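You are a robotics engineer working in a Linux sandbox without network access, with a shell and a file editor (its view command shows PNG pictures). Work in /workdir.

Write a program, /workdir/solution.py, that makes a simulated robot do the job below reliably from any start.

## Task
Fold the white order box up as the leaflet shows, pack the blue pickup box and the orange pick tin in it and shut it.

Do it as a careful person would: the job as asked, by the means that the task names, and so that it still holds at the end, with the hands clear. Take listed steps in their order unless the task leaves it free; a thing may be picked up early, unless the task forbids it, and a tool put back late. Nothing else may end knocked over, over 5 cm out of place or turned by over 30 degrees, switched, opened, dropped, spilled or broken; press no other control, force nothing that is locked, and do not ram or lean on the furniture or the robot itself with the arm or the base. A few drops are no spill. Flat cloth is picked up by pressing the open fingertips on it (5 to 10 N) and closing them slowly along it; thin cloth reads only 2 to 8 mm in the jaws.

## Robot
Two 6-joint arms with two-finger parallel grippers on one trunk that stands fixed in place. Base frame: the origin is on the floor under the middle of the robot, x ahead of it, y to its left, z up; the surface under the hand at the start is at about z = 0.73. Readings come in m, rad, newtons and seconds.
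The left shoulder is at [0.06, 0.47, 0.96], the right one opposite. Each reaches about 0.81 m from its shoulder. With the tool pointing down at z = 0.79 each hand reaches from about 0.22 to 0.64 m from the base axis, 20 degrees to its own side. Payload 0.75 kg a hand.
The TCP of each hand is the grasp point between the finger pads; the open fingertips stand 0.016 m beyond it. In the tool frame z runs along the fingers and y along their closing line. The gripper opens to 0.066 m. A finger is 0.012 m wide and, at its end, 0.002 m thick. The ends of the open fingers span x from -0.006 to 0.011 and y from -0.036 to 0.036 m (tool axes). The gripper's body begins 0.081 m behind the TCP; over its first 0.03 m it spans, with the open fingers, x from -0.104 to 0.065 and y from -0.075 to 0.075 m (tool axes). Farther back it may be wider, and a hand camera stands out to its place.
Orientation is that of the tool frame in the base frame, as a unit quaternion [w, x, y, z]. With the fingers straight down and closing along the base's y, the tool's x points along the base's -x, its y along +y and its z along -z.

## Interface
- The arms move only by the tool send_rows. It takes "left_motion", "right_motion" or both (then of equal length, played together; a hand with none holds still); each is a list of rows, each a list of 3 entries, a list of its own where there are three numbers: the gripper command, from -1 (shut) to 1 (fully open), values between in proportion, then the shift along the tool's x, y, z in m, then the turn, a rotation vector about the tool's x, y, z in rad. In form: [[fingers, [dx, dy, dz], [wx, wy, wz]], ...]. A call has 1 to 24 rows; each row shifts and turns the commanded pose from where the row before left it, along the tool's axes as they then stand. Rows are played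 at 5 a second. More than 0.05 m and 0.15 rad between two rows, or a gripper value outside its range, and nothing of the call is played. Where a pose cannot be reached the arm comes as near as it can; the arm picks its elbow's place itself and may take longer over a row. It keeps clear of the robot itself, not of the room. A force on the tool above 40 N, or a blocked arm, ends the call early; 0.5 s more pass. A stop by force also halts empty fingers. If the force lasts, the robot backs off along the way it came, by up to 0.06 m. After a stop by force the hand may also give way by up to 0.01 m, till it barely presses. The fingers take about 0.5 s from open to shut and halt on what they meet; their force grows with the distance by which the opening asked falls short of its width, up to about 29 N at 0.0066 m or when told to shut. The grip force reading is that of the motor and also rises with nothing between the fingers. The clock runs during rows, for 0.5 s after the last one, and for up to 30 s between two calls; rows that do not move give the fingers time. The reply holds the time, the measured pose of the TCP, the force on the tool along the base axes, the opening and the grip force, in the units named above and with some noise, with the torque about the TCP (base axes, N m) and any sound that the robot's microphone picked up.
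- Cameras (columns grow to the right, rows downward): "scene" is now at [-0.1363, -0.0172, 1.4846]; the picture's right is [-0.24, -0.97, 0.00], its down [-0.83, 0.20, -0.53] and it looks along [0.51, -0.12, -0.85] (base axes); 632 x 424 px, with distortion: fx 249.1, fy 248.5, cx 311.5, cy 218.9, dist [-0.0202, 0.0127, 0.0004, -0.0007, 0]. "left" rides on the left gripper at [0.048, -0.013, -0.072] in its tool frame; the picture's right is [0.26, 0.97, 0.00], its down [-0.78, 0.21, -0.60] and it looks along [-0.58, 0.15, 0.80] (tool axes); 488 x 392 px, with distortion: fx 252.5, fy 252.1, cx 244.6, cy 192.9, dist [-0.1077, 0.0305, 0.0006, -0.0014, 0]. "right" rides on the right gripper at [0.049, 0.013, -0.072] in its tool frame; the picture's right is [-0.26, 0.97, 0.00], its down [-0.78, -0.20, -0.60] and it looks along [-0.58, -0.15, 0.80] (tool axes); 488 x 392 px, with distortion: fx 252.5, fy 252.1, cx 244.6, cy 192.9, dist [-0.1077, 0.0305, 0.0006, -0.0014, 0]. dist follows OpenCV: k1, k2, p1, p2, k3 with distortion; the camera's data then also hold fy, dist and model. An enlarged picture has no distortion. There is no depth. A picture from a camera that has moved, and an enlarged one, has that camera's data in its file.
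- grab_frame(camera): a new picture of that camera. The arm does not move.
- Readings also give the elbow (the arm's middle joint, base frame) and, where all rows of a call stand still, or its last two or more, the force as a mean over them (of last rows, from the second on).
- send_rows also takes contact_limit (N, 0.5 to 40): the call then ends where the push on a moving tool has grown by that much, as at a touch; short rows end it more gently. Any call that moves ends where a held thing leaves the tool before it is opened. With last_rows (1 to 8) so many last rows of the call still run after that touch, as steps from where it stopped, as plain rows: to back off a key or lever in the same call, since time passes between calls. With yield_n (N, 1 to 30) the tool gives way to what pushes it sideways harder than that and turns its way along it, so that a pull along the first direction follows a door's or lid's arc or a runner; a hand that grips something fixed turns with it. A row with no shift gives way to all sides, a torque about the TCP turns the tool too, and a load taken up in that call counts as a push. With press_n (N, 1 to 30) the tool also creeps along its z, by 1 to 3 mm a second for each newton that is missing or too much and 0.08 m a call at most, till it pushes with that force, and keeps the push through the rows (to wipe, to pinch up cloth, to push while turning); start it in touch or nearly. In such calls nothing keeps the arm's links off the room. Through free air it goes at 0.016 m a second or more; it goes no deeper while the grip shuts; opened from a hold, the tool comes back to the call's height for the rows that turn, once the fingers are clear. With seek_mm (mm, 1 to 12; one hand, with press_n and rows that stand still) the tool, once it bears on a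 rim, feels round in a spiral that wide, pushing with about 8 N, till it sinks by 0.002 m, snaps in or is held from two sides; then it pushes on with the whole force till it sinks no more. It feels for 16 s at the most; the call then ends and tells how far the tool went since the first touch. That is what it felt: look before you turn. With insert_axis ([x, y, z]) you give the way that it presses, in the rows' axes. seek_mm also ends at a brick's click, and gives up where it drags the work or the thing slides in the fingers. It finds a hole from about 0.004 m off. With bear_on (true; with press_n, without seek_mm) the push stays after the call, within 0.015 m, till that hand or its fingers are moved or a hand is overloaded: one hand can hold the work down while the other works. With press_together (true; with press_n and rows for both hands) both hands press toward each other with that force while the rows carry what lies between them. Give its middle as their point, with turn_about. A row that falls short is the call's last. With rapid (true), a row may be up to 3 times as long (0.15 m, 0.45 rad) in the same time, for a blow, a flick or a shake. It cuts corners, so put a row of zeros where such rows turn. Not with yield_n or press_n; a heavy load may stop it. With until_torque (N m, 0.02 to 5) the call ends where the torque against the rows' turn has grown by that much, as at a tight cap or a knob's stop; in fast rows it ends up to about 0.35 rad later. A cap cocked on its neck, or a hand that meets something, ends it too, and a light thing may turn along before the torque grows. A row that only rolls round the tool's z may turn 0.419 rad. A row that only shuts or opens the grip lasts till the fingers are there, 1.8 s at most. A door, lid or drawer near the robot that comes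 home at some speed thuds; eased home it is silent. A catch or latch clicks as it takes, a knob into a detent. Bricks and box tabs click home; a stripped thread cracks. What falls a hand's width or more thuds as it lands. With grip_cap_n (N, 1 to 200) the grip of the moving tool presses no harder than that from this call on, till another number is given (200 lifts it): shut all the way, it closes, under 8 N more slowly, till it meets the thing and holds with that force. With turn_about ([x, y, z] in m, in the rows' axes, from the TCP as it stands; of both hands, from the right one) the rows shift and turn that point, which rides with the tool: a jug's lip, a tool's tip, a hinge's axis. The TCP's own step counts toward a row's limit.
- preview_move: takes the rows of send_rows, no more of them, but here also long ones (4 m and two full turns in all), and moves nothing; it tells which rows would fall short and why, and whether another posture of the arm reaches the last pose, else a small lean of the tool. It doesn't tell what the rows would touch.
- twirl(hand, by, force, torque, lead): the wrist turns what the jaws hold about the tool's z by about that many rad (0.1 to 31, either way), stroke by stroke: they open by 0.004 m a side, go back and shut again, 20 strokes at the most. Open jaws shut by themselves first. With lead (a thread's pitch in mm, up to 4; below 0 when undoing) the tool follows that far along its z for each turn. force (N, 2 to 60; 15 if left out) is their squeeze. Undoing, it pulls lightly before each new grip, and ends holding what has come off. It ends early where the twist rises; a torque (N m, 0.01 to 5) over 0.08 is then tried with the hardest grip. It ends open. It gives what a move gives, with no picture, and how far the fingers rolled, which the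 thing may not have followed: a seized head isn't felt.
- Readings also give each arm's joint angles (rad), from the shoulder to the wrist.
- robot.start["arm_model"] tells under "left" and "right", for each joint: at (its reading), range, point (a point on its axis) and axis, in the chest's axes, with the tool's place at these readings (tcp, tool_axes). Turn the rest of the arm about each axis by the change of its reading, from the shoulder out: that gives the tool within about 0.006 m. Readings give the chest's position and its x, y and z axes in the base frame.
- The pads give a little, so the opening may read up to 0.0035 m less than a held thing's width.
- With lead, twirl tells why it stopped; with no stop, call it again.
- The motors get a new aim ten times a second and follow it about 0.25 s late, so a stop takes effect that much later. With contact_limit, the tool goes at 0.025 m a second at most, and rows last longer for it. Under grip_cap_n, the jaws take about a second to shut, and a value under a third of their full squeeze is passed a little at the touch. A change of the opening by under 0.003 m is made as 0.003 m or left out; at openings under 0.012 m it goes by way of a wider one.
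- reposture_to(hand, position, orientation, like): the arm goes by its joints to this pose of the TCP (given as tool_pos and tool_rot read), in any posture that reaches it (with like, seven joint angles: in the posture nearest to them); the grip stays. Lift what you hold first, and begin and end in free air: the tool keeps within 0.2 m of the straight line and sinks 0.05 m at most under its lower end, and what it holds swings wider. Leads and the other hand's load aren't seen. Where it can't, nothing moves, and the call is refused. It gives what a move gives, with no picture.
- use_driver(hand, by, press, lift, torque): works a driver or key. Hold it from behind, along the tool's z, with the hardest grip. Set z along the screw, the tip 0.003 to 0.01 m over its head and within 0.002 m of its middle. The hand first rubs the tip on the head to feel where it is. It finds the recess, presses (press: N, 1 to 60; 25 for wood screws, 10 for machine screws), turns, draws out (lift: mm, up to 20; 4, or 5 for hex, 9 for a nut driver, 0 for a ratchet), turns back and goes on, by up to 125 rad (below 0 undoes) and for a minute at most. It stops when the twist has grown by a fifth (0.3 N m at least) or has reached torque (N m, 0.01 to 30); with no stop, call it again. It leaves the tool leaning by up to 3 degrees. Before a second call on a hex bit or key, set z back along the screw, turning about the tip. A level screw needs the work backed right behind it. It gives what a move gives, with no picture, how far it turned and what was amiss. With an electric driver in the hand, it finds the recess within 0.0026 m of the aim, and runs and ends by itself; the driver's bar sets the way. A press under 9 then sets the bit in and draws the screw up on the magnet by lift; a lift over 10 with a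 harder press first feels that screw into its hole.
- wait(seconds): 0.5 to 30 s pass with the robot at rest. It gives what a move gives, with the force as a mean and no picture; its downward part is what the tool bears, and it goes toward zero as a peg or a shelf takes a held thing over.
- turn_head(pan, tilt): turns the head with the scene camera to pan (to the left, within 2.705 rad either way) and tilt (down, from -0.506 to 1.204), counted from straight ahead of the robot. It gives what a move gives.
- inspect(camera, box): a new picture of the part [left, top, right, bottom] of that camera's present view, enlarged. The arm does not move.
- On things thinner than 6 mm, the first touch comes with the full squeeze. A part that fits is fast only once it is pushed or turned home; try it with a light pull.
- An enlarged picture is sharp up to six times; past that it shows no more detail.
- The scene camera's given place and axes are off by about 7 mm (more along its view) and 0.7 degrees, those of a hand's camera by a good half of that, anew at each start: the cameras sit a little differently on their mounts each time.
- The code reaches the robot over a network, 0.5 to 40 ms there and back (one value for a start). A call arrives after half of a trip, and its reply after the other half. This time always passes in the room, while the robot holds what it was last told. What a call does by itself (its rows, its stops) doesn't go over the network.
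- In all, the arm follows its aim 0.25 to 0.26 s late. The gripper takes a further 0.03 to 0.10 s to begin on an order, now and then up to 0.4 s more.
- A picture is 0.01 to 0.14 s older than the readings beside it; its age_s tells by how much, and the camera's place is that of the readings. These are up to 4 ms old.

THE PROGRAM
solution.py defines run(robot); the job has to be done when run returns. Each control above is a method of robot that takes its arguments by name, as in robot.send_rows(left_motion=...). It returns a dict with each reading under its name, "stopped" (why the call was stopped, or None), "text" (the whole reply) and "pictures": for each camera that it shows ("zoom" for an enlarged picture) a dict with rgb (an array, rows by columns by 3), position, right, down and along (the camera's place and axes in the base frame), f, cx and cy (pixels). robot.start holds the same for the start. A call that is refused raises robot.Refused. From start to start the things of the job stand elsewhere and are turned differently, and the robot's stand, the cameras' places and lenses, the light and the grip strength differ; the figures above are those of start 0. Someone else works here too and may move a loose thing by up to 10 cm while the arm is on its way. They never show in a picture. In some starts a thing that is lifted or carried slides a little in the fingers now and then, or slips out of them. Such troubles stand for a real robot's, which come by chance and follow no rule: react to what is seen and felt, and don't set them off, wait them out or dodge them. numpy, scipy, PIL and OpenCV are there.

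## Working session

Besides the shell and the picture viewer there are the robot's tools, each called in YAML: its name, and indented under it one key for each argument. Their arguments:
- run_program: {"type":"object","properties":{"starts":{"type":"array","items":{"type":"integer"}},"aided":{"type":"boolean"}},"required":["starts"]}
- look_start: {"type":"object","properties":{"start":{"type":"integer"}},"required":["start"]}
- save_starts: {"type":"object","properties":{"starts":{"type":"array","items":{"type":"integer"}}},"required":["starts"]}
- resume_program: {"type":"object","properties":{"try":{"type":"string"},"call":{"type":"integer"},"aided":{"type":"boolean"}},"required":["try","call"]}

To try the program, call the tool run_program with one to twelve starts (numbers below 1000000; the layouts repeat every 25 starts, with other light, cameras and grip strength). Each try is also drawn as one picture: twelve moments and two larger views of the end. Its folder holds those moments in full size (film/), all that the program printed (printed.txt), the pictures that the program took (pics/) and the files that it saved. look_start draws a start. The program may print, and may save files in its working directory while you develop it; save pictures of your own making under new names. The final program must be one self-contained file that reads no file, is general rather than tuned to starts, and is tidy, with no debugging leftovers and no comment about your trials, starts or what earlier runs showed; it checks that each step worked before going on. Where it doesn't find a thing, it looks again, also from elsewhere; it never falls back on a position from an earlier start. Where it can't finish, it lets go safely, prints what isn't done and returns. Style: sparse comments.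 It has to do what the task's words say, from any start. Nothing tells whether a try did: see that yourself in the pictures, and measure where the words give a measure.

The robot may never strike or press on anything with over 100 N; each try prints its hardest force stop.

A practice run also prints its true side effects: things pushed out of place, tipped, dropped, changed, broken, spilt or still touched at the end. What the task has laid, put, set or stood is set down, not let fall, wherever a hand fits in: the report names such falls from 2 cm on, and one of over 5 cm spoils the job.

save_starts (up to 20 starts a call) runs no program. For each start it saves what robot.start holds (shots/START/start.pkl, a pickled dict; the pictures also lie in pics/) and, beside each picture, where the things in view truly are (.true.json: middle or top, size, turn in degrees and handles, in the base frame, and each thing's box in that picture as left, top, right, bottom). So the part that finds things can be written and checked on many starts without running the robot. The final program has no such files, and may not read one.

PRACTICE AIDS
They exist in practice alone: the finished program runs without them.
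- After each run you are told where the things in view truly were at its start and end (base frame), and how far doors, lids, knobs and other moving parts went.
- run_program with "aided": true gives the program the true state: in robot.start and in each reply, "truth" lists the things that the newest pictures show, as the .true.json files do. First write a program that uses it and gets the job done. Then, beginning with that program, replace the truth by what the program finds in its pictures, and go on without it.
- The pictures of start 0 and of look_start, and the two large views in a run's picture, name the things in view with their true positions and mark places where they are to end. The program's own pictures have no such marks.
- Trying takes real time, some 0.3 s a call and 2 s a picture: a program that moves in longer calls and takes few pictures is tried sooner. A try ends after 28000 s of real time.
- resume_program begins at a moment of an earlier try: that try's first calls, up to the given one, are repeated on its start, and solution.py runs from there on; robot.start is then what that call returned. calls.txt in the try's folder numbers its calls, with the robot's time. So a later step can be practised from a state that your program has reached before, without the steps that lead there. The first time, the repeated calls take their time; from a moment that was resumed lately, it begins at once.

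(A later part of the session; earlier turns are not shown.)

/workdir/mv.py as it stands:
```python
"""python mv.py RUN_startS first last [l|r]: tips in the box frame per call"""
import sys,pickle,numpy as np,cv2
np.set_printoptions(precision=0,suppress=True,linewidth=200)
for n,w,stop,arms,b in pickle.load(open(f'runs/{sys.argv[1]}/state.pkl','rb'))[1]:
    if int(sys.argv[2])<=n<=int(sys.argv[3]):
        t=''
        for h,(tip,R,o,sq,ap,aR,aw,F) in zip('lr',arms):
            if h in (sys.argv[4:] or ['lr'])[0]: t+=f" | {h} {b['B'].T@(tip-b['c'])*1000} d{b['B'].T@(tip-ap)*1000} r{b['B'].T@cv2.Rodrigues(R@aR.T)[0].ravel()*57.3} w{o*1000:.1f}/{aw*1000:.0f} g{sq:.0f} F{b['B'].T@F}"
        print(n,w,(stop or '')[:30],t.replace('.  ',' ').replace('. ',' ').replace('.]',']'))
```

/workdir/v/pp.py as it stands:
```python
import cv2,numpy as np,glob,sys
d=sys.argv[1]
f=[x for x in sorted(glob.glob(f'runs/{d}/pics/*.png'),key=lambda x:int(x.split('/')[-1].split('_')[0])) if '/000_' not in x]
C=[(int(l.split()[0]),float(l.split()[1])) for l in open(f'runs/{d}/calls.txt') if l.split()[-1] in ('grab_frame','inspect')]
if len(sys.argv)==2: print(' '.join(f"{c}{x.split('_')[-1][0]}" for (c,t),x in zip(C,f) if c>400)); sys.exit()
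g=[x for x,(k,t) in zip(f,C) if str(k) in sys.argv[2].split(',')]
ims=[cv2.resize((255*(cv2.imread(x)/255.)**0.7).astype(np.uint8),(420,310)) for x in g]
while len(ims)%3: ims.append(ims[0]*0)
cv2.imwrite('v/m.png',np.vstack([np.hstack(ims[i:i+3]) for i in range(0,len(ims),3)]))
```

run_program:
  starts: [101,109,104]
  aided: true

```text
start 101: the program ran to its end; ended at 973 s after 988 calls; force stops 0; side effects: none; picture: runs/093_start101/film.png
truly, at the start (base frame, m): white order box middle [0.33, 0.038, 0.731], turned 33.0 degrees; blue pickup box middle [0.468, -0.269, 0.749], turned 49.0 degrees; white order box inside top [0.329, 0.039, 0.733], turned 33.0 degrees; orange pick tin middle [0.53, -0.33, 0.747], turned 41.0 degrees; white order box left side middle [0.232, -0.025, 0.731], turned to 0.0 degrees (shut 90.0, open 0.0); white order box back wall middle [0.264, 0.14, 0.731], turned to -0.0 degrees (shut 90.0, open 0.0); order board middle [0.498, -0.299, 0.734], turned 46.0 degrees; white order box left back ear middle [0.166, 0.077, 0.731], turned to 0.0 degrees (shut 90.0, open 0.0); white order box right side middle [0.428, 0.101, 0.731], turned to -0.0 degrees (shut 90.0, open 0.0); white order box front wall middle [0.396, -0.064, 0.731], turned to -0.0 degrees (shut 90.0, open 0.0); white order box left front ear middle [0.298, -0.128, 0.731], turned to 0.0 degrees (shut 90.0, open 0.0); white order box right back ear middle [0.362, 0.203, 0.731], turned to 0.0 degrees (shut 90.0, open 0.0); white order box wall top middle [0.411, -0.088, 0.731], turned to -0.0 degrees (shut 90.0, open 0.0); white order box inner wall middle [0.426, -0.112, 0.731], turned to -0.0 degrees (shut 90.0, open 0.0); white order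 box lid middle [0.201, 0.238, 0.731], turned to 0.0 degrees (shut 90.0, open 0.0); white order box right front ear middle [0.494, -0.002, 0.731], turned to -0.0 degrees (shut 90.0, open 0.0)
truly, at the end (base frame, m): white order box middle [0.332, 0.015, 0.731], turned -89.0 degrees; blue pickup box middle [0.468, -0.269, 0.749], turned 49.0 degrees; white order box inside top [0.333, 0.015, 0.733], turned -89.0 degrees; orange pick tin middle [0.53, -0.33, 0.747], turned 41.0 degrees; white order box right lid wing middle [0.44, -0.068, 0.859], turned to 99.5 degrees (shut 90.0, open 0.0); white order box right side middle [0.333, -0.077, 0.757], turned to 88.9 degrees (shut 90.0, open 0.0); order board middle [0.498, -0.299, 0.734], turned 46.0 degrees; white order box lid flap middle [0.452, 0.016, 0.969], turned to 0.5 degrees (shut 90.0, open 0.0); white order box right back ear middle [0.427, -0.048, 0.757], turned to 87.4 degrees (shut 90.0, open 0.0); white order box wall top middle [0.238, 0.014, 0.782], turned to 83.7 degrees (shut 90.0, open 0.0); white order box lid middle [0.459, 0.016, 0.857], turned to 50.2 degrees (shut 90.0, open 0.0); white order box inner wall middle [0.242, 0.014, 0.758], turned to 95.4 degrees (shut 90.0, open 0.0); white order box front wall middle [0.235, 0.014, 0.757], turned to 89.5 degrees (shut 90.0, open 0.0); white order box back wall middle [0.446, 0.016, 0.749], turned to 43.2 degrees (shut 90.0, open 0.0); yellow band t-shirt middle [0.655, 0.564, 0.765], its own corners (two of the hem, then the upper outer ends) [[0.651, 0.483, 0.732], [0.632, 0.559, 0.731], [0.753, 0.58, 0.731], [0.582, 0.503, 0.733]], the middle of its top edge [0.708, 0.656, 0.732], 17% lying open; white order box left lid wing middle [0.439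, 0.099, 0.859], turned to 103.5 degrees (shut 90.0, open 0.0)
truly, parts that move: white order box left side turns from 90 (shut) to 0 (open) degrees: 0 at the start, 0 to 139.7 on the way, 88.9 at the end; white order box back wall turns from 90 (shut) to 0 (open) degrees: -0 at the start, -2.9 to 90.5 on the way, 43.2 at the end; white order box left back ear turns from 90 (shut) to 0 (open) degrees: 0 at the start, -9.5 to 168.1 on the way, 89.9 at the end; white order box right side turns from 90 (shut) to 0 (open) degrees: -0 at the start, -0 to 135.3 on the way, 88.9 at the end; white order box front wall turns from 90 (shut) to 0 (open) degrees: -0 at the start, -0 to 90.5 on the way, 89.5 at the end; white order box left front ear turns from 90 (shut) to 0 (open) degrees: 0 at the start, -9.6 to 166 on the way, 89.6 at the end; white order box right back ear turns from 90 (shut) to 0 (open) degrees: 0 at the start, -1.6 to 167.9 on the way, 87.4 at the end; white order box wall top turns from 90 (shut) to 0 (open) degrees: -0 at the start, -0.1 to 98.4 on the way, 83.7 at the end

[5] found329 39 33 ;
[16] 446 111 24 ;
[25] 442 115 14 ; cal 0.6 w66/66;
[83] calibrated445 118 14 ;
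[88] 445 118 14 ;
[99] 440 118 13 ; engaged 50 [49, 1] w0/52; pried RS33 w0/52;
[119] 440 118 13 RS8; engaged 48 [47, 0] w51/0; pried LS31 w50/0;
[143] 440 119 13 LS6; engaged 46 [47, 0] w37/0; swept RS135 w35/0;
[177] 436 119 16 RS67;
[188] 437 118 13 ; engaged 48 [47, 1] w0/38; swept LS119 w0/36;
[220] 450 120 18 LS58;
[231] 440 117 13 ; swept LS140 w0/36;
[259] 442 118 13 LS72;
[270] 410 108 2 ;
[281] 401 107 -1 ; half RBE64 RS80 -3 w60/0; round RBE168 w16/0;
[302] 401 108 -1 RBE87;
[313] 397 109 -2 ; half LBE69 LS84 -2 w60/0; round LBE168 w14/0;
[334] 397 110 -2 LBE90; half RFE56 RS80 -2 w0/60; round RFE169 w0/16;
[355] 397 110 -2 RFE91; half LFE61 LS87 2 w0/60; round LFE166 w0/16;
[376] 398 109 -2 LFE89; tipped LS92 FW42 w3/0;
[398] 400 102 -6 LS90 FW16; over FW90 WT62 IW13 w3/57; down FW90 WT97 IW57 LFE90 RFE90 w3/33; vice FW90 WT70 IW110 w3/9;   heard: click, click
 press 2 WT81 [92.0, -1.0, 45.0] w0/9; loose WT82 w0/14;
[460] 411 98 -8 ; gripped ? L-1 LF0 w2/8; A BW90 L20 LF1 w2/9; B ? L99 LF-15 3 8 w2/9;
[516] 344 15 -87 BW41 L50;[0.5, 0.7, 0.7]
[537] 332 8 -90 BW41 L49;[0.5, 0.6, 0.7] taken BW44 L54 LLW0 w2/64; in [0, -1] [1, 1] w2/30; pinched RLW1 w2/2; rolled BW45 L52 LLW137 w2/2; (left the tool) w25/2; in [-1, 1] [0, 0] w9/2; pinched LLW172 w5/2;
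[628] 331 11 -92 BW42 L50 LLW99 !RLW1+10; taken BW43 L54 RLW-1 w64/2; in [2, -2] [-2, -1] w8/2; pinched LLW113 w0/2; in [2, -1] [-1, -1] w9/2; pinched LLW114 w0/2;Step broken off: a wing was not pinched flat
  at 731 ['fold_wing:1282', '__enter__:141', 'held:1265', 'wrap:1257']

[745] 354 37 -107 BW42 L52 LLW99 RLW3 !RLW-1+4;
[768] 331 12 -90 BW41 L50;[0.5, 0.6, 0.7] taken BW43 L54 RLW2 w66/2; in [10, -10] [-18, -14] w32/2; pinched LLW110 w32/2; in [1, -1] [-2, -3] w9/2; pinched LLW171 w8/2; rolled BW40 L56 RLW133 w9/2; in [13, 11] [-13, 14] w8/9; pinched RLW68 w7/0; (left the tool) w6/9; in [0, 2] [0, 0] w6/10; pinched RLW172 w6/5;
[985] 336 18 -89 BW42 L51 LLW106 RLW102;  at 985 ['begin:1606']
Not done: flap, packing, shutting (stop)

start 109: the program ran to its end; ended at 762 s after 706 calls; force stops 0; side effects: none; picture: runs/093_start109/film.png
truly, at the start (base frame, m): white order box middle [0.464, 0.083, 0.731], turned -8.0 degrees; blue pickup box middle [0.602, -0.294, 0.749], turned -150.0 degrees; white order box inside top [0.465, 0.085, 0.733], turned -8.0 degrees; orange pick tin middle [0.563, -0.217, 0.747], turned -158.0 degrees; white order box left side middle [0.349, 0.099, 0.731], turned to 0.0 degrees (shut 90.0, open 0.0); order board middle [0.583, -0.257, 0.734], turned -153.0 degrees; white order box left back ear middle [0.365, 0.219, 0.731], turned to 0.0 degrees (shut 90.0, open 0.0); white order box inner wall middle [0.44, -0.093, 0.731], turned to 0.0 degrees (shut 90.0, open 0.0); white order box left front ear middle [0.332, -0.022, 0.731], turned to -0.0 degrees (shut 90.0, open 0.0); white order box back wall middle [0.481, 0.204, 0.731], turned to -0.0 degrees (shut 90.0, open 0.0); white order box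 wall top middle [0.444, -0.066, 0.731], turned to -0.0 degrees (shut 90.0, open 0.0); white order box front wall middle [0.448, -0.038, 0.731], turned to -0.0 degrees (shut 90.0, open 0.0); white order box left lid wing middle [0.392, 0.337, 0.731], turned to 0.0 degrees (shut 90.0, open 0.0); white order box right front ear middle [0.563, -0.054, 0.731], turned to -0.0 degrees (shut 90.0, open 0.0); white order box lid middle [0.497, 0.319, 0.731], turned to 0.0 degrees (shut 90.0, open 0.0); white order box right side middle [0.58, 0.067, 0.731], turned to 0.0 degrees (shut 90.0, open 0.0)
truly, at the end (base frame, m): white order box middle [0.346, 0.003, 0.731], turned -90.0 degrees; blue pickup box middle [0.602, -0.294, 0.749], turned -150.0 degrees; white order box inside top [0.347, 0.003, 0.733], turned -90.0 degrees; orange pick tin middle [0.563, -0.217, 0.747], turned -158.0 degrees; white order box right lid wing middle [0.463, -0.079, 0.861], turned to 99.9 degrees (shut 90.0, open 0.0); white order box right side middle [0.346, -0.089, 0.757], turned to 89.3 degrees (shut 90.0, open 0.0); white order box right back ear middle [0.44, -0.06, 0.757], turned to 87.7 degrees (shut 90.0, open 0.0); white order box lid flap middle [0.487, 0.004, 0.969], turned to -6.0 degrees (shut 90.0, open 0.0); white order box wall top middle [0.252, 0.003, 0.782], turned to 83.5 degrees (shut 90.0, open 0.0); white order box lid middle [0.481, 0.004, 0.857], turned to 46.3 degrees (shut 90.0, open 0.0); white order box inner wall middle [0.256, 0.003, 0.758], turned to 95.7 degrees (shut 90.0, open 0.0); order board middle [0.583, -0.257, 0.734], turned -153.0 degrees; white order box front wall middle [0.249, 0.003, 0.757], turned to 89.5 degrees (shut 90.0, open 0.0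); white order box back wall middle [0.461, 0.004, 0.748], turned to 42.2 degrees (shut 90.0, open 0.0); white order box left lid wing middle [0.462, 0.087, 0.861], turned to 103.5 degrees (shut 90.0, open 0.0); white order box left back ear middle [0.439, 0.068, 0.757], turned to 89.3 degrees (shut 90.0, open 0.0)
truly, parts that move: white order box left side turns from 90 (shut) to 0 (open) degrees: 0 at the start, 0 to 134.2 on the way, 88.9 at the end; white order box left back ear turns from 90 (shut) to 0 (open) degrees: 0 at the start, -0.2 to 167.1 on the way, 89.3 at the end; white order box inner wall turns from 90 (shut) to 0 (open) degrees: 0 at the start, 0 to 110.5 on the way, 95.7 at the end; white order box left front ear turns from 90 (shut) to 0 (open) degrees: -0 at the start, -1.4 to 167.3 on the way, 89.6 at the end; white order box back wall turns from 90 (shut) to 0 (open) degrees: -0 at the start, -3.3 to 90.5 on the way, 42.2 at the end; white order box wall top turns from 90 (shut) to 0 (open) degrees: -0 at the start, -0.1 to 98.2 on the way, 83.5 at the end; white order box front wall turns from 90 (shut) to 0 (open) degrees: -0 at the start, -0 to 90.6 on the way, 89.5 at the end; white order box left lid wing turns from 90 (shut) to 0 (open) degrees: 0 at the start, 0 to 172 on the way, 103.5 at the end

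[5] found472 91 -7  ERR 7 6 0.7;
[16] 438 117 8  ERR 6 5 0.6;
[25] 437 121 11  ERR 7 5 0.6; cal 0.2 w66/66;
[81] calibrated421 117 11  ERR -8 1 0.1;
[86] 421 117 11 ;
[97] 432 119 12 ; engaged 50 [49, 1] w0/52; pried RS33 w0/51;
[117] 434 119 12 RS8; engaged 48 [47, 1] w50/0; pried LS32 w49/0;
[141] 433 120 12 LS7; engaged 46 [47, 1] w37/0; swept RS135 w36/0;
[175] 428 120 15 RS68; engaged 48 [48, 2] w0/36; swept LS134 w0/35;
[207] 434 123 17 LS67;
[218] 417 109 2 ;
[229] 402 108 -1 ;
[240] 396 108 -2 ; half RBE63 RS80 -2 w60/0; round RBE169 w14/0;
[261] 397 109 -2 RBE88; half LBE70 LS83 0 w60/0; round LBE167 w16/0;
[282] 397 110 -2 LBE90; half RFE57 RS78 -1 w0/60; round RFE170 w0/15;
[303] 397 109 -2 RFE92; half LFE62 LS86 3 w0/61; round LFE167 w0/15;
[324] 398 109 -2 LFE90; tipped LS92 FW40 w3/0;
[346] 393 99 -7 LS90 FW15; over FW91 WT64 IW13 w3/56; down FW90 WT97 IW59 LFE90 RFE90 w3/34; vice FW90 WT70 IW110 w3/9;   heard: click, click
 press 2 WT81 [96.0, 0.0, 46.0] w0/9; loose WT83 w0/14;
[408] 400 95 -7 ; gripped ? L-1 LF0 w2/8; A BW90 L24 LF0 w2/9; B ? L95 LF-15 1 6 w2/8;
[464] 343 13 -88 BW40 L45 !RLW1+11;[0.5, 0.6, 0.5]
[487] 330 9 -89 BW40 L45 !RLW1+10;[0.5, 0.6, 0.6] taken BW45 L53 LLW0 w2/66; in [-1, -4] [1, -1] w2/30; pinched RLW1 w2/2; rolled BW43 L53 LLW136 w2/2; (left the tool) w15/2; (left the tool) w9/2; in [-1, -1] [-1, 0] w9/2; pinched LLW172 w5/2;
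[580] 333 4 -91 BW39 L48 LLW101;[0.5, 0.5, 0.5] taken BW44 L54 RLW2 w64/2; (left the tool) w16/2; in [1, -2] [-3, -1] w7/2; pinched LLW172 w6/2; rolled BW42 L53 RLW132 w7/2; (left the tool) w6/13; in [1, 0] [1, 0] w6/10; pinched RLW172 w6/6;
[703] 340 5 -90 BW42 L46 LLW106 RLW102;[0.6, 0.6, 0.5]  at 703 ['begin:1606']
Not done: flap, packing, shutting (stop)

start 104: the program ran to its end; ended at 750 s after 693 calls; force stops 0; side effects: none; picture: runs/093_start104/film.png
truly, at the start (base frame, m): white order box middle [0.418, 0.097, 0.731], turned 10.0 degrees; blue pickup box middle [0.538, -0.286, 0.749], turned -108.0 degrees; white order box inside top [0.418, 0.098, 0.733], turned 10.0 degrees; orange pick tin middle [0.457, -0.255, 0.747], turned -116.0 degrees; white order box back wall middle [0.397, 0.217, 0.731], turned to -0.0 degrees (shut 90.0, open 0.0); white order box left back ear middle [0.282, 0.196, 0.731], turned to 0.0 degrees (shut 90.0, open 0.0); white order box left side middle [0.303, 0.076, 0.731], turned to 0.0 degrees (shut 90.0, open 0.0); order board middle [0.499, -0.271, 0.734], turned -111.0 degrees; white order box inner wall middle [0.449, -0.079, 0.731], turned to 0.0 degrees (shut 90.0, open 0.0); white order box left front ear middle [0.324, -0.044, 0.731], turned to -0.0 degrees (shut 90.0, open 0.0); white order box right back ear middle [0.511, 0.236, 0.731], turned to 0.0 degrees (shut 90.0, open 0.0); white order box wall top middle [0.444, -0.051, 0.731], turned to -0.0 degrees (shut 90.0, open 0.0); white order box right side middle [0.533, 0.117, 0.731], turned to 0.0 degrees (shut 90.0, open 0.0); white order box lid middle [0.376, 0.331, 0.731], turned to 0.0 degrees (shut 90.0, open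 0.0); white order box front wall middle [0.439, -0.023, 0.731], turned to -0.0 degrees (shut 90.0, open 0.0); white order box left lid wing middle [0.271, 0.316, 0.731], turned to 0.0 degrees (shut 90.0, open 0.0)
truly, at the end (base frame, m): white order box middle [0.334, 0.015, 0.731], turned -88.0 degrees; blue pickup box middle [0.538, -0.286, 0.749], turned -108.0 degrees; white order box inside top [0.336, 0.015, 0.733], turned -88.0 degrees; orange pick tin middle [0.457, -0.255, 0.747], turned -116.0 degrees; white order box right lid wing middle [0.444, -0.065, 0.86], turned to 100.4 degrees (shut 90.0, open 0.0); white order box right side middle [0.337, -0.077, 0.757], turned to 88.7 degrees (shut 90.0, open 0.0); order board middle [0.499, -0.271, 0.734], turned -111.0 degrees; white order box right back ear middle [0.43, -0.046, 0.757], turned to 87.6 degrees (shut 90.0, open 0.0); white order box lid flap middle [0.454, 0.019, 0.969], turned to 0.8 degrees (shut 90.0, open 0.0); white order box wall top middle [0.241, 0.013, 0.782], turned to 76.9 degrees (shut 90.0, open 0.0); white order box lid middle [0.461, 0.019, 0.857], turned to 50.2 degrees (shut 90.0, open 0.0); white order box inner wall middle [0.245, 0.013, 0.758], turned to 102.0 degrees (shut 90.0, open 0.0); white order box front wall middle [0.238, 0.013, 0.757], turned to 89.6 degrees (shut 90.0, open 0.0); white order box back wall middle [0.449, 0.019, 0.749], turned to 43.5 degrees (shut 90.0, open 0.0); white order box left lid wing middle [0.44, 0.101, 0.86], turned to 103.5 degrees (shut 90.0, open 0.0); white order box left back ear middle [0.427, 0.082, 0.757], turned to 86.8 degrees (shut 90.0, open 0.0)
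truly, parts that move: white order box back wall turns from 90 (shut) to 0 (open) degrees: -0 at the start, -3.2 to 90.5 on the way, 43.5 at the end; white order box left back ear turns from 90 (shut) to 0 (open) degrees: 0 at the start, -0.4 to 166.5 on the way, 86.8 at the end; white order box left side turns from 90 (shut) to 0 (open) degrees: 0 at the start, 0 to 134.4 on the way, 88.7 at the end; white order box inner wall turns from 90 (shut) to 0 (open) degrees: 0 at the start, 0 to 111.3 on the way, 102 at the end; white order box left front ear turns from 90 (shut) to 0 (open) degrees: -0 at the start, -1.4 to 164.3 on the way, 89.6 at the end; white order box right back ear turns from 90 (shut) to 0 (open) degrees: 0 at the start, -2.3 to 168.4 on the way, 87.6 at the end; white order box wall top turns from 90 (shut) to 0 (open) degrees: -0 at the start, -0.1 to 82.7 on the way, 76.9 at the end; white order box right side turns from 90 (shut) to 0 (open) degrees: 0 at the start, 0 to 135.8 on the way, 88.7 at the end

[5] found425 102 10  ERR 8 4 0.3;
[14] 435 117 12  ERR 7 4 0.4; cal 0.6 w66/66;
[72] calibrated426 105 11  ERR -2 -8 -0.8;
[77] 426 105 11 ; engaged 50 [49, 0] w0/52; pried RS34 w0/51;
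[97] 427 105 11 RS8; engaged 48 [47, 1] w50/0; pried LS31 w49/0;
[121] 427 105 11 LS7;
[132] 434 114 12 ; engaged 46 [46, 1] w36/0; swept RS136 w35/0;
[166] 428 113 15 RS69; engaged 48 [48, 0] w0/36; swept LS134 w0/35;
[198] 436 117 17 LS67;
[209] 419 108 3 ;
[220] 405 108 -0 ;
[231] 398 109 -2 ; half RBE62 RS79 -1 w60/0; round RBE168 w15/0;
[252] 398 109 -2 RBE87; half LBE69 LS81 -1 w60/0; round LBE166 w16/0;
[273] 399 109 -2 LBE87; half RFE55 RS78 -1 w0/59; round RFE170 w0/15;
[294] 399 108 -2 RFE91; half LFE65 LS86 -1 w0/60; round LFE164 w0/16;
[315] 400 108 -2 LFE90; tipped LS92 FW40 w3/0;
[337] 398 100 -6 LS90 FW14; over FW90 WT59 IW13 w3/57; down FW89 WT75 IW81 LFE90 RFE90 w3/33; vice FW90 WT69 IW111 w3/9; press 0 WT80 [92.0, 1.0, 46.0] w0/9;   heard: click, click
 loose WT81 w0/14;
[399] 412 98 -8 ; gripped ? L-1 LF0 w2/8; A BW90 L24 LF0 w2/9; B ? L99 LF-15 -3 6 w2/8;
[453] 344 12 -88 BW43 L48;
[474] 331 10 -89 BW42 L47;[0.6, 0.5, 0.7] taken BW44 L54 LLW0 w2/66; in [-1, -2] [1, 0] w2/30; pinched RLW1 w2/2; rolled BW43 L53 LLW134 w2/2; (left the tool) w17/2; in [-2, 1] [1, 1] w13/2; pinched LLW172 w5/2;
[565] 331 7 -91 BW41 L51 LLW99;[0.6, 0.5, 0.6] taken BW43 L55 RLW0 w64/2; in [1, 0] [-2, -2] w8/2; pinched LLW172 w6/2; rolled BW42 L54 RLW134 w6/2; (left the tool) w6/15; (left the tool) w6/10; in [-1, -2] [2, -2] w6/10; pinched RLW172 w6/6;
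[690] 334 10 -89 BW43 L52 LLW106 RLW103;[0.6, 0.5, 0.6]  at 690 ['begin:1606']
Not done: flap, packing, shutting (stop)
```

```bash
cd /workdir; python mv.py 093_start101 640 700 lr | cut -c1-175 | sed 's/ r\[[^]]*\]//g; s/ g[0-9]* / /g' | awk 'NR<=3 || NR%2==0' | head -18; python v/pp.py 093_start101 | tr ' ' '\n' | awk '$1+0>630 && $1+0<740' | tr '\n' ' '
```

```text
641 wrap:1232   | l [-152 108 198] d[ 0 -0 -0] w34.4/34 F[1 2 1] | r [102 105 172] d[-2 -4 -1] w1.9/0 F[ 0 2 -0]
643 wrap:1239   | l [-141 110 162] d[1 2 4] w34.4/34 F[-0 -0 1] | r [102 105 172] d[-2 -4 -1] w1.9/0 F[-1 2 -3]
645 creep:271   | l [-102 108 157] d[-1 -1 -1] w34.4/34 F[ 1 1 -1] | r [102 105 172] d[-2 -4 -1] w1.9/0 F[-1 2 -3]
647 creep:271   | l [-94 109 158] d[-1 0 0] w34.4/34 F[ 1 0 -1] | r [103 107 172] d[-1 -2 -1] w1.9/0 F[2 0 0]
651 creep:271   | l [-86 109 158] d[-1 1 -1] w34.4/34 F[ 2 1 -1] | r [103 107 173] d[-1 -2 -1] w1.9/0 F[ 5 -2 4]
655 creep:271   | l [-80 108 157] d[-1 1 -1] w34.4/33 F[ 2 -0 0] | r [106 109 172] d[ 2 0 -1] w1.9/0 F[ 3 -1 3]
659 creep:271   | l [-73 104 158] d[-0 -1 -0] w34.4/33 F[ 2 0 -1] | r [107 110 173] d[ 3 1 -0] w1.9/0 F[-0 1 3]
663 creep:271   | l [-66 104 157] d[ 1 -1 -1] w31.3/32 F[ 1 -0 0] | r [104 112 176] d[0 3 3] w1.9/0 F[ 2 -2 2]
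667 creep:271   | l [-61 105 156] d[-0 0 -1] w31.3/32 F[ 3 2 -1] | r [105 109 175] d[ 1 -0 1] w1.9/0 F[-1 -0 1]
671 creep:271   | l [-58 106 159] d[-0 1 1] w31.3/32 F[ 5 2 -2] | r [103 110 175] d[-1 1 2] w1.9/0 F[-2 1 -2]
675 creep:271   | l [-55 108 158] d[ 2 -2 0] w16.1/16 F[2 2 0] | r [103 109 175] d[-1 -0 2] w1.9/0 F[-4 3 -5]
679 grip:286   | l [-57 113 159] d[ 1 -0 0] w0.0/0 F[ 1 1 -0] | r [102 108 175] d[-2 -1 1] w1.9/0 F[-2 3 -6]
683 wrap:1248   | l [-57 114 159] d[ 0 0 -0] w0.0/0 F[-1 0 0] | r [103 107 174] d[-1 -2 0] w1.9/0 F[ 3 -2 4]
688 wrap:1239   | l [-143 104 154] d[-1 3 -3] w34.1/34 F[-0 -1 1] | r [103 106 174] d[-1 -3 0] w1.9/0 F[ 2 -1 1]
692 creep:271   | l [-94 101 158] d[-1 -1 1] w34.1/34 F[ 3 2 -2] | r [103 106 174] d[-1 -3 0] w1.9/0 F[ 5 -2 3]
696 creep:271   | l [-86 102 156] d[-1 1 -1] w34.1/34 F[ 1 0 -1] | r [103 107 175] d[-1 -2 2] w1.9/0 F[2 1 2]
700 creep:271   | l [-81 104 158] d[-2 1 0] w34.1/33 F[ 5 2 -1] | r [105 110 174] d[1 1 1] w1.9/0 F[-2 3 -2]
639s 684s 729s 732l 733r 734z 
```

```bash
cd /workdir && ls && wc -l src/* && cat mk.sh && diff -r src src_089
```

```text
__pycache__
ana1.py
ana2.py
ana3.py
ana4.py
ana5.py
ana6.py
crop.py
dev
mk.sh
mock.py
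mont.py
mv.py
pic.py
pics
rect.py
rep.py
replay.py
res.py
runs
shots
solution.py
src
src_087
src_089
start0
top.py
v
window.py
  302 src/a_arm.py
   81 src/b_box.py
  170 src/c_see.py
   57 src/c_see2.py
  231 src/d_eyes.py
  260 src/e_tray.py
  238 src/f_lid.py
  194 src/g_job.py
 1533 total
if [ "$1" = final ]; then cat src/*.py | grep -v '#D$' > solution.py; else cat src/*.py dev/aid.py "$@" > solution.py; fi
diff -r src/d_eyes.py src_089/d_eyes.py
157,158c157
<             strays = [abs(box.angles[name] - np.median([b.angles[name] for b in (box, guess, guess.but(changes))])) for name in ('back wall', 'lid')]
<             return (shares[0] + np.mean(shares)) / 2 - 0.004 * sum(max(0, stray - 15) for stray in strays), box
---
>             return (shares[0] + np.mean(shares)) / 2, box
162c161
<             if best[0] < (0.5 if turn else 0.58):
---
>             if best[0] < 0.58:
diff -r src/e_tray.py src_089/e_tray.py
222,223c222,223
<             self.against(arm, [under(t, r) for t, r in ((rest + 4, 93), (rest + 12, 89), *zip(np.linspace(rest + 24, 90, 5), np.linspace(84, 79, 5)))], other, hold)
<             way = [over(10, 28, 45, 20), over(25, 28, 45, 42), over(40, 28, 45, 56), over(55, 28, 42, 58)]
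---
>             self.against(arm, [under(t, r) for t, r in ((rest + 4, 93), (rest + 12, 89), *[(t, 84) for t in np.linspace(rest + 24, 90, 5)])], other, hold)
>             way = [over(10, 33, 45, 20), over(25, 34, 45, 42), over(40, 35, 45, 56), over(55, 35, 42, 58)]
227c227
<         self.against(arm, way + [over(76, 28, 33, 56)], other, hold)
---
>         self.against(arm, way + [over(76, 35, 33, 56)], other, hold)
233c233
<         self.go(arm, over(85, 29, 28, 52), over(92, 30, 24, 49), over(105, 33, 17, 46), over(120, 36, 9, 42))
---
>         self.go(arm, over(85, 35, 28, 52), over(92, 35, 24, 49), over(105, 35, 17, 46), over(120, 36, 9, 42))
diff -r src/g_job.py src_089/g_job.py
137c137
<         self.until({'left lid wing': (84, 101), 'right lid wing': (84, 96)}, FOR_WINGS, self.fold_wing, 1)
---
>         self.until({'left lid wing': (94, 101), 'right lid wing': (88, 96)}, FOR_WINGS, self.fold_wing, 1)
```

```bash
cd /workdir && cat src/f_lid.py
```

```text
# The back wall's and the lid's angles while the box is held by its flat flap.
HUNG = 51, 52


class Lid(Tray):
    """Steps 6 to 8 of the leaflet."""

    def on_flap(self, box, flap, w=0.0, r=12):
        """Jaws on the faces of the lid's flap, leaning toward the left arm."""
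        way = np.array([0, cos(flap), sin(flap)])
        p, L = box.lid(*([0, 183.2, 0] + r * way))
        return Pose(p, L @ frame(sin(25) * X - cos(25) * way, np.cross(way, X)), w)

    def on_front(self, box, tilt=0, w=0.0):
        """Jaws on the faces of the front wall, with the tray tipped on that wall's foot."""
        Q, foot = rotv(box.B @ X * tilt * DEG), box.at(0, -100)
        return Pose(foot + Q @ (box.at(-40, -95, 24) - foot), Q @ frame(box.B @ [sin(25), 0, -cos(25)], box.B @ Y), w)

    def take_card(self, arm, pose, what):
        self.go(arm, *[pose.but(w=w) for w in (JAWS, 0.04, 0.02)], step=0.02, grip_cap_n=200)
        if not 0.001 < self.grip(arm, pose) < 0.005:
            raise Failed(f'the {what} was not gripped')

    def look_lid(self, *more):
        return self.look({name: self.box.angles[name] for name in ('back wall', 'lid', *more)})

    def above(self, pose):
        """The height at which open jaws pass over the box."""
        return np.vstack(corners(self.box))[:, 2].max() + 0.015 + JAWS / 2 * abs(pose.R[2, 1])

    def take_flap(self):
        """Grip the flap; the hand's pitch is kept where the wrist is at ease, and flap and lid give way to it."""
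        back, lid, flap = (self.box.angles[name] for name in ('back wall', 'lid', 'lid flap'))
        pitch = np.clip(back + lid + flap, 104, 140)
        wide = self.on_flap(self.box, pitch - back - lid, JAWS)
        self.travel(self.left, wide.back(0.05), self.above(wide))
        self.take_card(self.left, wide, 'flap')
        self.box = self.box.bent(*HUNG) if flap < 20 else self.box
        self.box = self.box.but({'lid flap': pitch - self.box.angles['back wall'] - self.box.angles['lid']})
        self.go(self.left, self.on_flap(self.box, self.box.angles['lid flap']), step=0.015)

    def carry(self, goal, r=12):
        """Swing the box round by its flap, and let go of it."""
        arm, flap = self.left, self.box.angles['lid flap']
        self.go(arm, *[self.on_flap(b, flap, r=r) for b in self.box.stages(goal, 16)], free=True)
        self.box = Box(goal.c, goal.yaw, self.box.angles).bent(42, 47)
        self.release(arm, arm.aim, 0.05)
        clear = arm.aim.back(0.05)
        self.go(arm, clear, clear.up(max(0, self.above(clear) - clear.p[2])))

    def take_wall(self, arm, hold, thick):
        self.travel(arm, hold.but(w=0.04).up(0.05))
        self.go(arm, hold.but(w=0.04), free=True, step=0.015)
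        self.go(arm, hold.but(w=0.03), hold.but(w=0.015), grip_cap_n=200)
        if not 0.4 * thick < self.grip(arm, hold) < thick + 0.004:
            raise Failed('a wall was not gripped')

    def drag(self, goal):
        """Slide the box by a wall; a long way round, or where no wall is in reach, it goes by its flap."""
        def track(spot, hand):
            return [Pose(b.at(*spot), b.B @ hand, 0.0) for b in self.box.stages(goal, 8)]
        front = self.box.yaw > -45 * DEG
        if front:
            grips = [(self.right, track((u, -95, 25), frame([sin(lean), 0, -cos(lean)], Y))) for u, lean in ((-15, 5), (-40, 25))]
        else:
            grips = [(arm, track((-91.5 * arm.side, 0, 26), frame(-Z, X))) for arm in self.arms]
        arm, way = max(grips, key=lambda grip: min(grip[0].room(grip[1]), 0.05 if grip[0] is self.left else 1))
        if self.box.angles['lid'] > 30 and (abs(goal.yaw - self.box.yaw) > 30 * DEG or arm.room(way) < -0.1):
            self.take_flap()
            return self.carry(goal)
        self.take_wall(arm, way[0], 0.009 if front else 0.003)
        self.go(arm, *way, way[-1], free=True)
        self.release(arm, arm.aim, 0.03)
        self.go(arm, arm.aim.up(0.05))
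        self.box = Box(goal.c, goal.yaw, self.box.angles)

    def raise_lid(self, goal):
        """Stand the back wall and the lid up, and turn the box to the goal by the flap."""
        box, arm, other = self.box, self.left, self.right
        names = 'back wall', 'lid', 'lid flap'  #D

        def at(back, lid, flap=0, r=12):
            return self.on_flap(box.bent(back, lid), flap, r=r)
        hold, height = self.on_front(box), box.lid(0, 195)[0][2] - TABLE
        flat = height < 0.06
        tilt = flat * np.interp(height, (0.005, 0.015, 0.06), (14, 9.5, 3.5))
        back, lid = (13, 7) if flat else (box.angles['back wall'], box.angles['lid'])
        take = (at(10, 0).but(p=box.at(0, 327, 84)) if flat else at(back, lid)).but(w=JAWS)
        self.travel(arm, take.back(0.06), max(TABLE + 0.09, take.back(0.06).p[2]))
        self.take_wall(other, hold, 0.009)
        if flat:
            # Tipping the tray lifts the flap to the other hand.
            self.go(other, *[self.on_front(box, tilt * t) for t in (0.21, 0.43, 0.71, 1, 1)])
        self.take_card(arm, take.but(p=take.p + (other.tip - other.aim.p) @ box.B @ Y * box.B @ Y), 'flap')
        self.say('gripped', *names)  #D
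        self.move({arm: [arm.aim.toward(at(back, lid), t) for t in (0.25, 0.5, 0.75, 1, 1)],
                   other: [self.on_front(box, t) for t in (0.71 * tilt, 0.43 * tilt, 0.21 * tilt, 0, -2)]})
        box = Box(box.at(0, (other.tip - other.aim.p) @ box.B @ Y / MM), box.yaw, box.angles)
        self.go(arm, *[at(b, c, 0, 14 + b / 12) for b, c in np.linspace((back, lid), (92, 18), 11)[1:]], at(92, 25, 0, 21))
        self.say('A', *names)  #D
        down = -box.bent(42, 90).lid(0, 0)[1] @ Y
        self.go(arm, *[at(92 - 50 * t, 25 + 65 * t, -20 * t, 21 - 16 * t).but(F=6 * t * down) for t in np.linspace(0.15, 1, 7)])
        for push in (8, 10, 12, 15):
            if arm.tip[2] > arm.aim.p[2] + 0.004:
                self.go(arm, *[arm.aim.but(F=push * down)] * 2)
        self.say('B', *names, round((arm.tip - arm.aim.p)[2] / MM), round(np.linalg.norm(arm.aim.F)))  #D
        self.go(arm, at(46, 68, 0, 5), at(*HUNG, 0, 5), free=True)
        self.go(other, hold)
        self.release(other, hold, 0.03)
        self.go(other, hold.but(w=0.03).up(0.04), other.finger(box.at(0, -200, 80), 26).but(w=0.03))
        self.park(other)
        self.box = box.bent(*HUNG)
        self.carry(goal, 5)

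    def on_wing(self, box, s, angle, w=0.0):
        """Jaws on the faces of a wing, from its upper end."""
        way = np.array([s * cos(angle), 0, sin(angle)])
        p, L = box.lid(*([87.3 * s, 140, 0] + 17 * way))
        return Pose(p, L @ frame(-cos(62) * way - sin(62) * Y, np.cross(way, Y)), w)

    def round_wing(self, box, s, u, n, w):
        """Jaws across the lid's edge: their middle so far out from the wing's crease and off the lid."""
        p, L = box.lid((87.3 + u) * s, 125, n)
        wedge = sin(2) * (box.angles[SIDE[s] + ' lid wing'] > 40)
        return Pose(p, L @ frame([-s * cos(20), -sin(20), wedge], s * Z), w * MM)

    def wrap(self, box, s):
        """While the other hand holds the lid, slide the jaws over its edge and pinch the wing flat."""
        arm, other = self.hands(-s)
        rest, hold, ahead = box.angles[SIDE[s] + ' lid wing'], other.aim, 0
        self.travel(arm, self.round_wing(box, s, 65, 6, 34).up(0.04))
        for _ in range(2):
            if rest < 40:
                self.go(arm, self.round_wing(box, s, 60, 0, 60), free=True)
                self.go(arm, *[self.round_wing(box, s, -30, 0, w) for w in (60, 30)], step=0.02)
            else:
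                # Wider jaws would take the wing by its edge, and it would prop them open.
                self.go(arm, self.round_wing(box, s, 55, 6 + ahead, 34), free=True)
                touch = 1.5 + 23 * cos(rest) / sin(rest)
                depths = np.r_[touch + np.r_[16, 8, 3:-19:-3], np.linspace(touch - 22, -30, 4)]
                steps = [(u, np.interp(u - touch, (-13, 0), (10, 6 + ahead)), np.interp(u, (-20, 0), (32, 34))) for u in depths]
                way = [self.round_wing(box, s, *step) for step in steps + [(-30, 8, 25), (-30, 5, 16), (-30, 3, 9)]]
                self.creep({arm: way, other: [hold] * len(way)})
            self.say('in', *[np.round(box.B.T @ (a.tip - a.aim.p) / MM)[:2].astype(int).tolist() for a in (arm, other)])  #D
            opening = self.grip(arm, self.round_wing(box, s, -30, 1, 0))
            self.relax()
            self.move({arm: [arm.aim], other: [hold]})
            self.say('pinched', SIDE[s] + ' lid wing')  #D
            if 0.001 < opening < 0.012:
                return
            if opening > 0.001:
                self.unwrap(box, s)
            else:
                self.go(arm, self.round_wing(box, s, 55, 1, 0))
            ahead = -6 if opening > 0.001 else 7
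        raise Failed('a wing was not pinched flat')

    def unwrap(self, box, s):
        self.go(self.hands(-s)[0], *[self.round_wing(box, s, *at) for at in ((-30, 7, 20), (-28, 14, 42), *[(-26, 22, 64)] * 3, (58, 22, 64))])

    @contextlib.contextmanager
    def held(self, box, s):
        """The lid is held by this side's wing meanwhile."""
        self.wrap(box, s)
        try:
            yield
        finally:
            self.relax()
            self.unwrap(box, s)

    def fold_wing(self, s):
        """Roll a wing in by its faces and pinch it flat, while the other hand holds the lid's far edge."""
        box, arm, name = self.box, self.hands(-s)[0], SIDE[s] + ' lid wing'
        names = 'back wall', 'lid', name  #D
        wide = self.on_wing(box, s, box.angles[name], JAWS)
        self.travel(arm, wide.back(0.055), wide.back(0.07).p[2])
        self.take_card(arm, wide, 'wing')
        box = box.bent(box.angles['back wall'], 98 - box.angles['back wall'])
        self.go(arm, self.on_wing(box, s, box.angles[name]))
        self.say('taken', *names)  #D
        with self.held(box, -s):
            self.go(arm, *[self.on_wing(box, s, t) for t in np.linspace(box.angles[name], 142, 12)], self.on_wing(box, s, 142))
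            self.say('rolled', *names)  #D
            self.go(arm, *[self.on_wing(box, s, t) for t in np.linspace(130, 70, 6)])
            self.release(arm, arm.aim, 0.03)
            above = arm.aim.back(0.045)
            self.go(arm, above, above.but(R=self.on_wing(box, s, 10).R))
            box = box.but({name: 68})
            self.wrap(box, s)
            self.unwrap(box, s)

    def fold_flap(self):
        """Fold the flap in while the other hand holds the lid by a wing."""
        arm, other = self.left, self.right
        self.take_flap()
        start, box = self.box.angles['lid flap'], self.box.bent(41, 50)
        with self.held(self.box, 1):
            for way in (np.linspace(start + 15, start + 25, 3), np.r_[np.linspace(start + 33, 116, 9), 116], np.linspace(105, 52, 5)):
                self.move({arm: [self.on_flap(box, t) for t in way], other: [self.round_wing(box, 1, -30, 1, 0)]})
                self.say('folded', 'back wall', 'lid', 'lid flap')  #D
        self.park(other)
        self.box = box.but({'lid flap': 52})

    def shut(self):
        """One hand brings the lid down and backs the box; the other tucks the flap in."""
        box, left, right = self.box, self.left, self.right
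        stop = right.finger(box.at(0, -104, 28), 50, box.B @ Y)
        names = 'back wall', 'lid', 'left lid wing', 'right lid wing', 'lid flap'  #D

        def behind(v, push=0):
            across = box.B @ [0, -sin(48), cos(48)]
            return Pose(box.at(0, v, 32) + across * JAWS / 2, frame(box.B @ [0, -cos(48), -sin(48)], -across), JAWS, -push * box.B @ Y, Y * JAWS / 2)

        def tuck(gape, s, tilt, push=0, press=0):
            """One fingertip on the lid, so far from its crease; the other hangs over the flap."""
            p, L = box.bent(88, 92 - gape).lid(0, s, -HALF)
            across = L @ [0, cos(tilt), sin(tilt)]
            return Pose(p + across * JAWS / 2, frame(L @ [0, -sin(tilt), cos(tilt)], across), JAWS, -push * L @ Y - press * Z)
        self.move({left: left.route(behind(260), TABLE + 0.09), right: right.route(stop.back(0.015), TABLE + 0.09)}, free=True)
        self.go(right, stop, step=0.008)
        self.against(left, [behind(v, 0 if v > 190 else 4) for v in (220, 195, 180, 165, 150, 135, 120, 110, 102, 97, 97)], right, stop)
        self.say('lowered', *names)  #D
        if (left.tip - left.aim.p - right.tip + right.aim.p) @ box.B @ Y > 0.009:
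            self.move({left: [behind(230)], right: [stop]})
            raise Failed('a wing caught on a side wall')
        over = tuck(32, 155, 32)
        self.go(right, stop.back(0.05), tuck(32, 240, 38).up(0.02), tuck(32, 200, 34).up(0.04), over.up(0.04), over.up(0.018), free=True)
        self.go(right, over, tuck(22, 155, 22), step=0.012)
        for way in ([(21, 140, 20, 1), (20, 132, 18, 4), (19, 124, 17, 7)], [(18, 118, 16, 8), (17, 117, 16, 8)],
                    [(gape, 117, 16, 8, 2) for gape in (14, 12, 10)],
                    [(10, 121, 16, 3, 2), (10, 127, 16, 0, 2), (10, 134, 16, -1.5, 2), (10, 140, 16, -1.5, 2)], [(9, 140, 8, -1, 2), (7, 140, 0, 0, 3)]):
            self.move({right: [tuck(*step) for step in way], left: [behind(97 + 4 * (step[3] < 1), max(step[3], 0)) for step in way]})
            self.say('tuck', way[-1][0], *names)  #D
        self.go(left, behind(150).up(0.06))
        self.go(right, tuck(3, 140, -4, 0, 4), tuck(0, 140, -7, 0, 6), *[tuck(0, 140, -7, 0, 16)] * 2)
        self.go(right, tuck(0, 140, -7), tuck(0, 140, -7).up(0.08))
```

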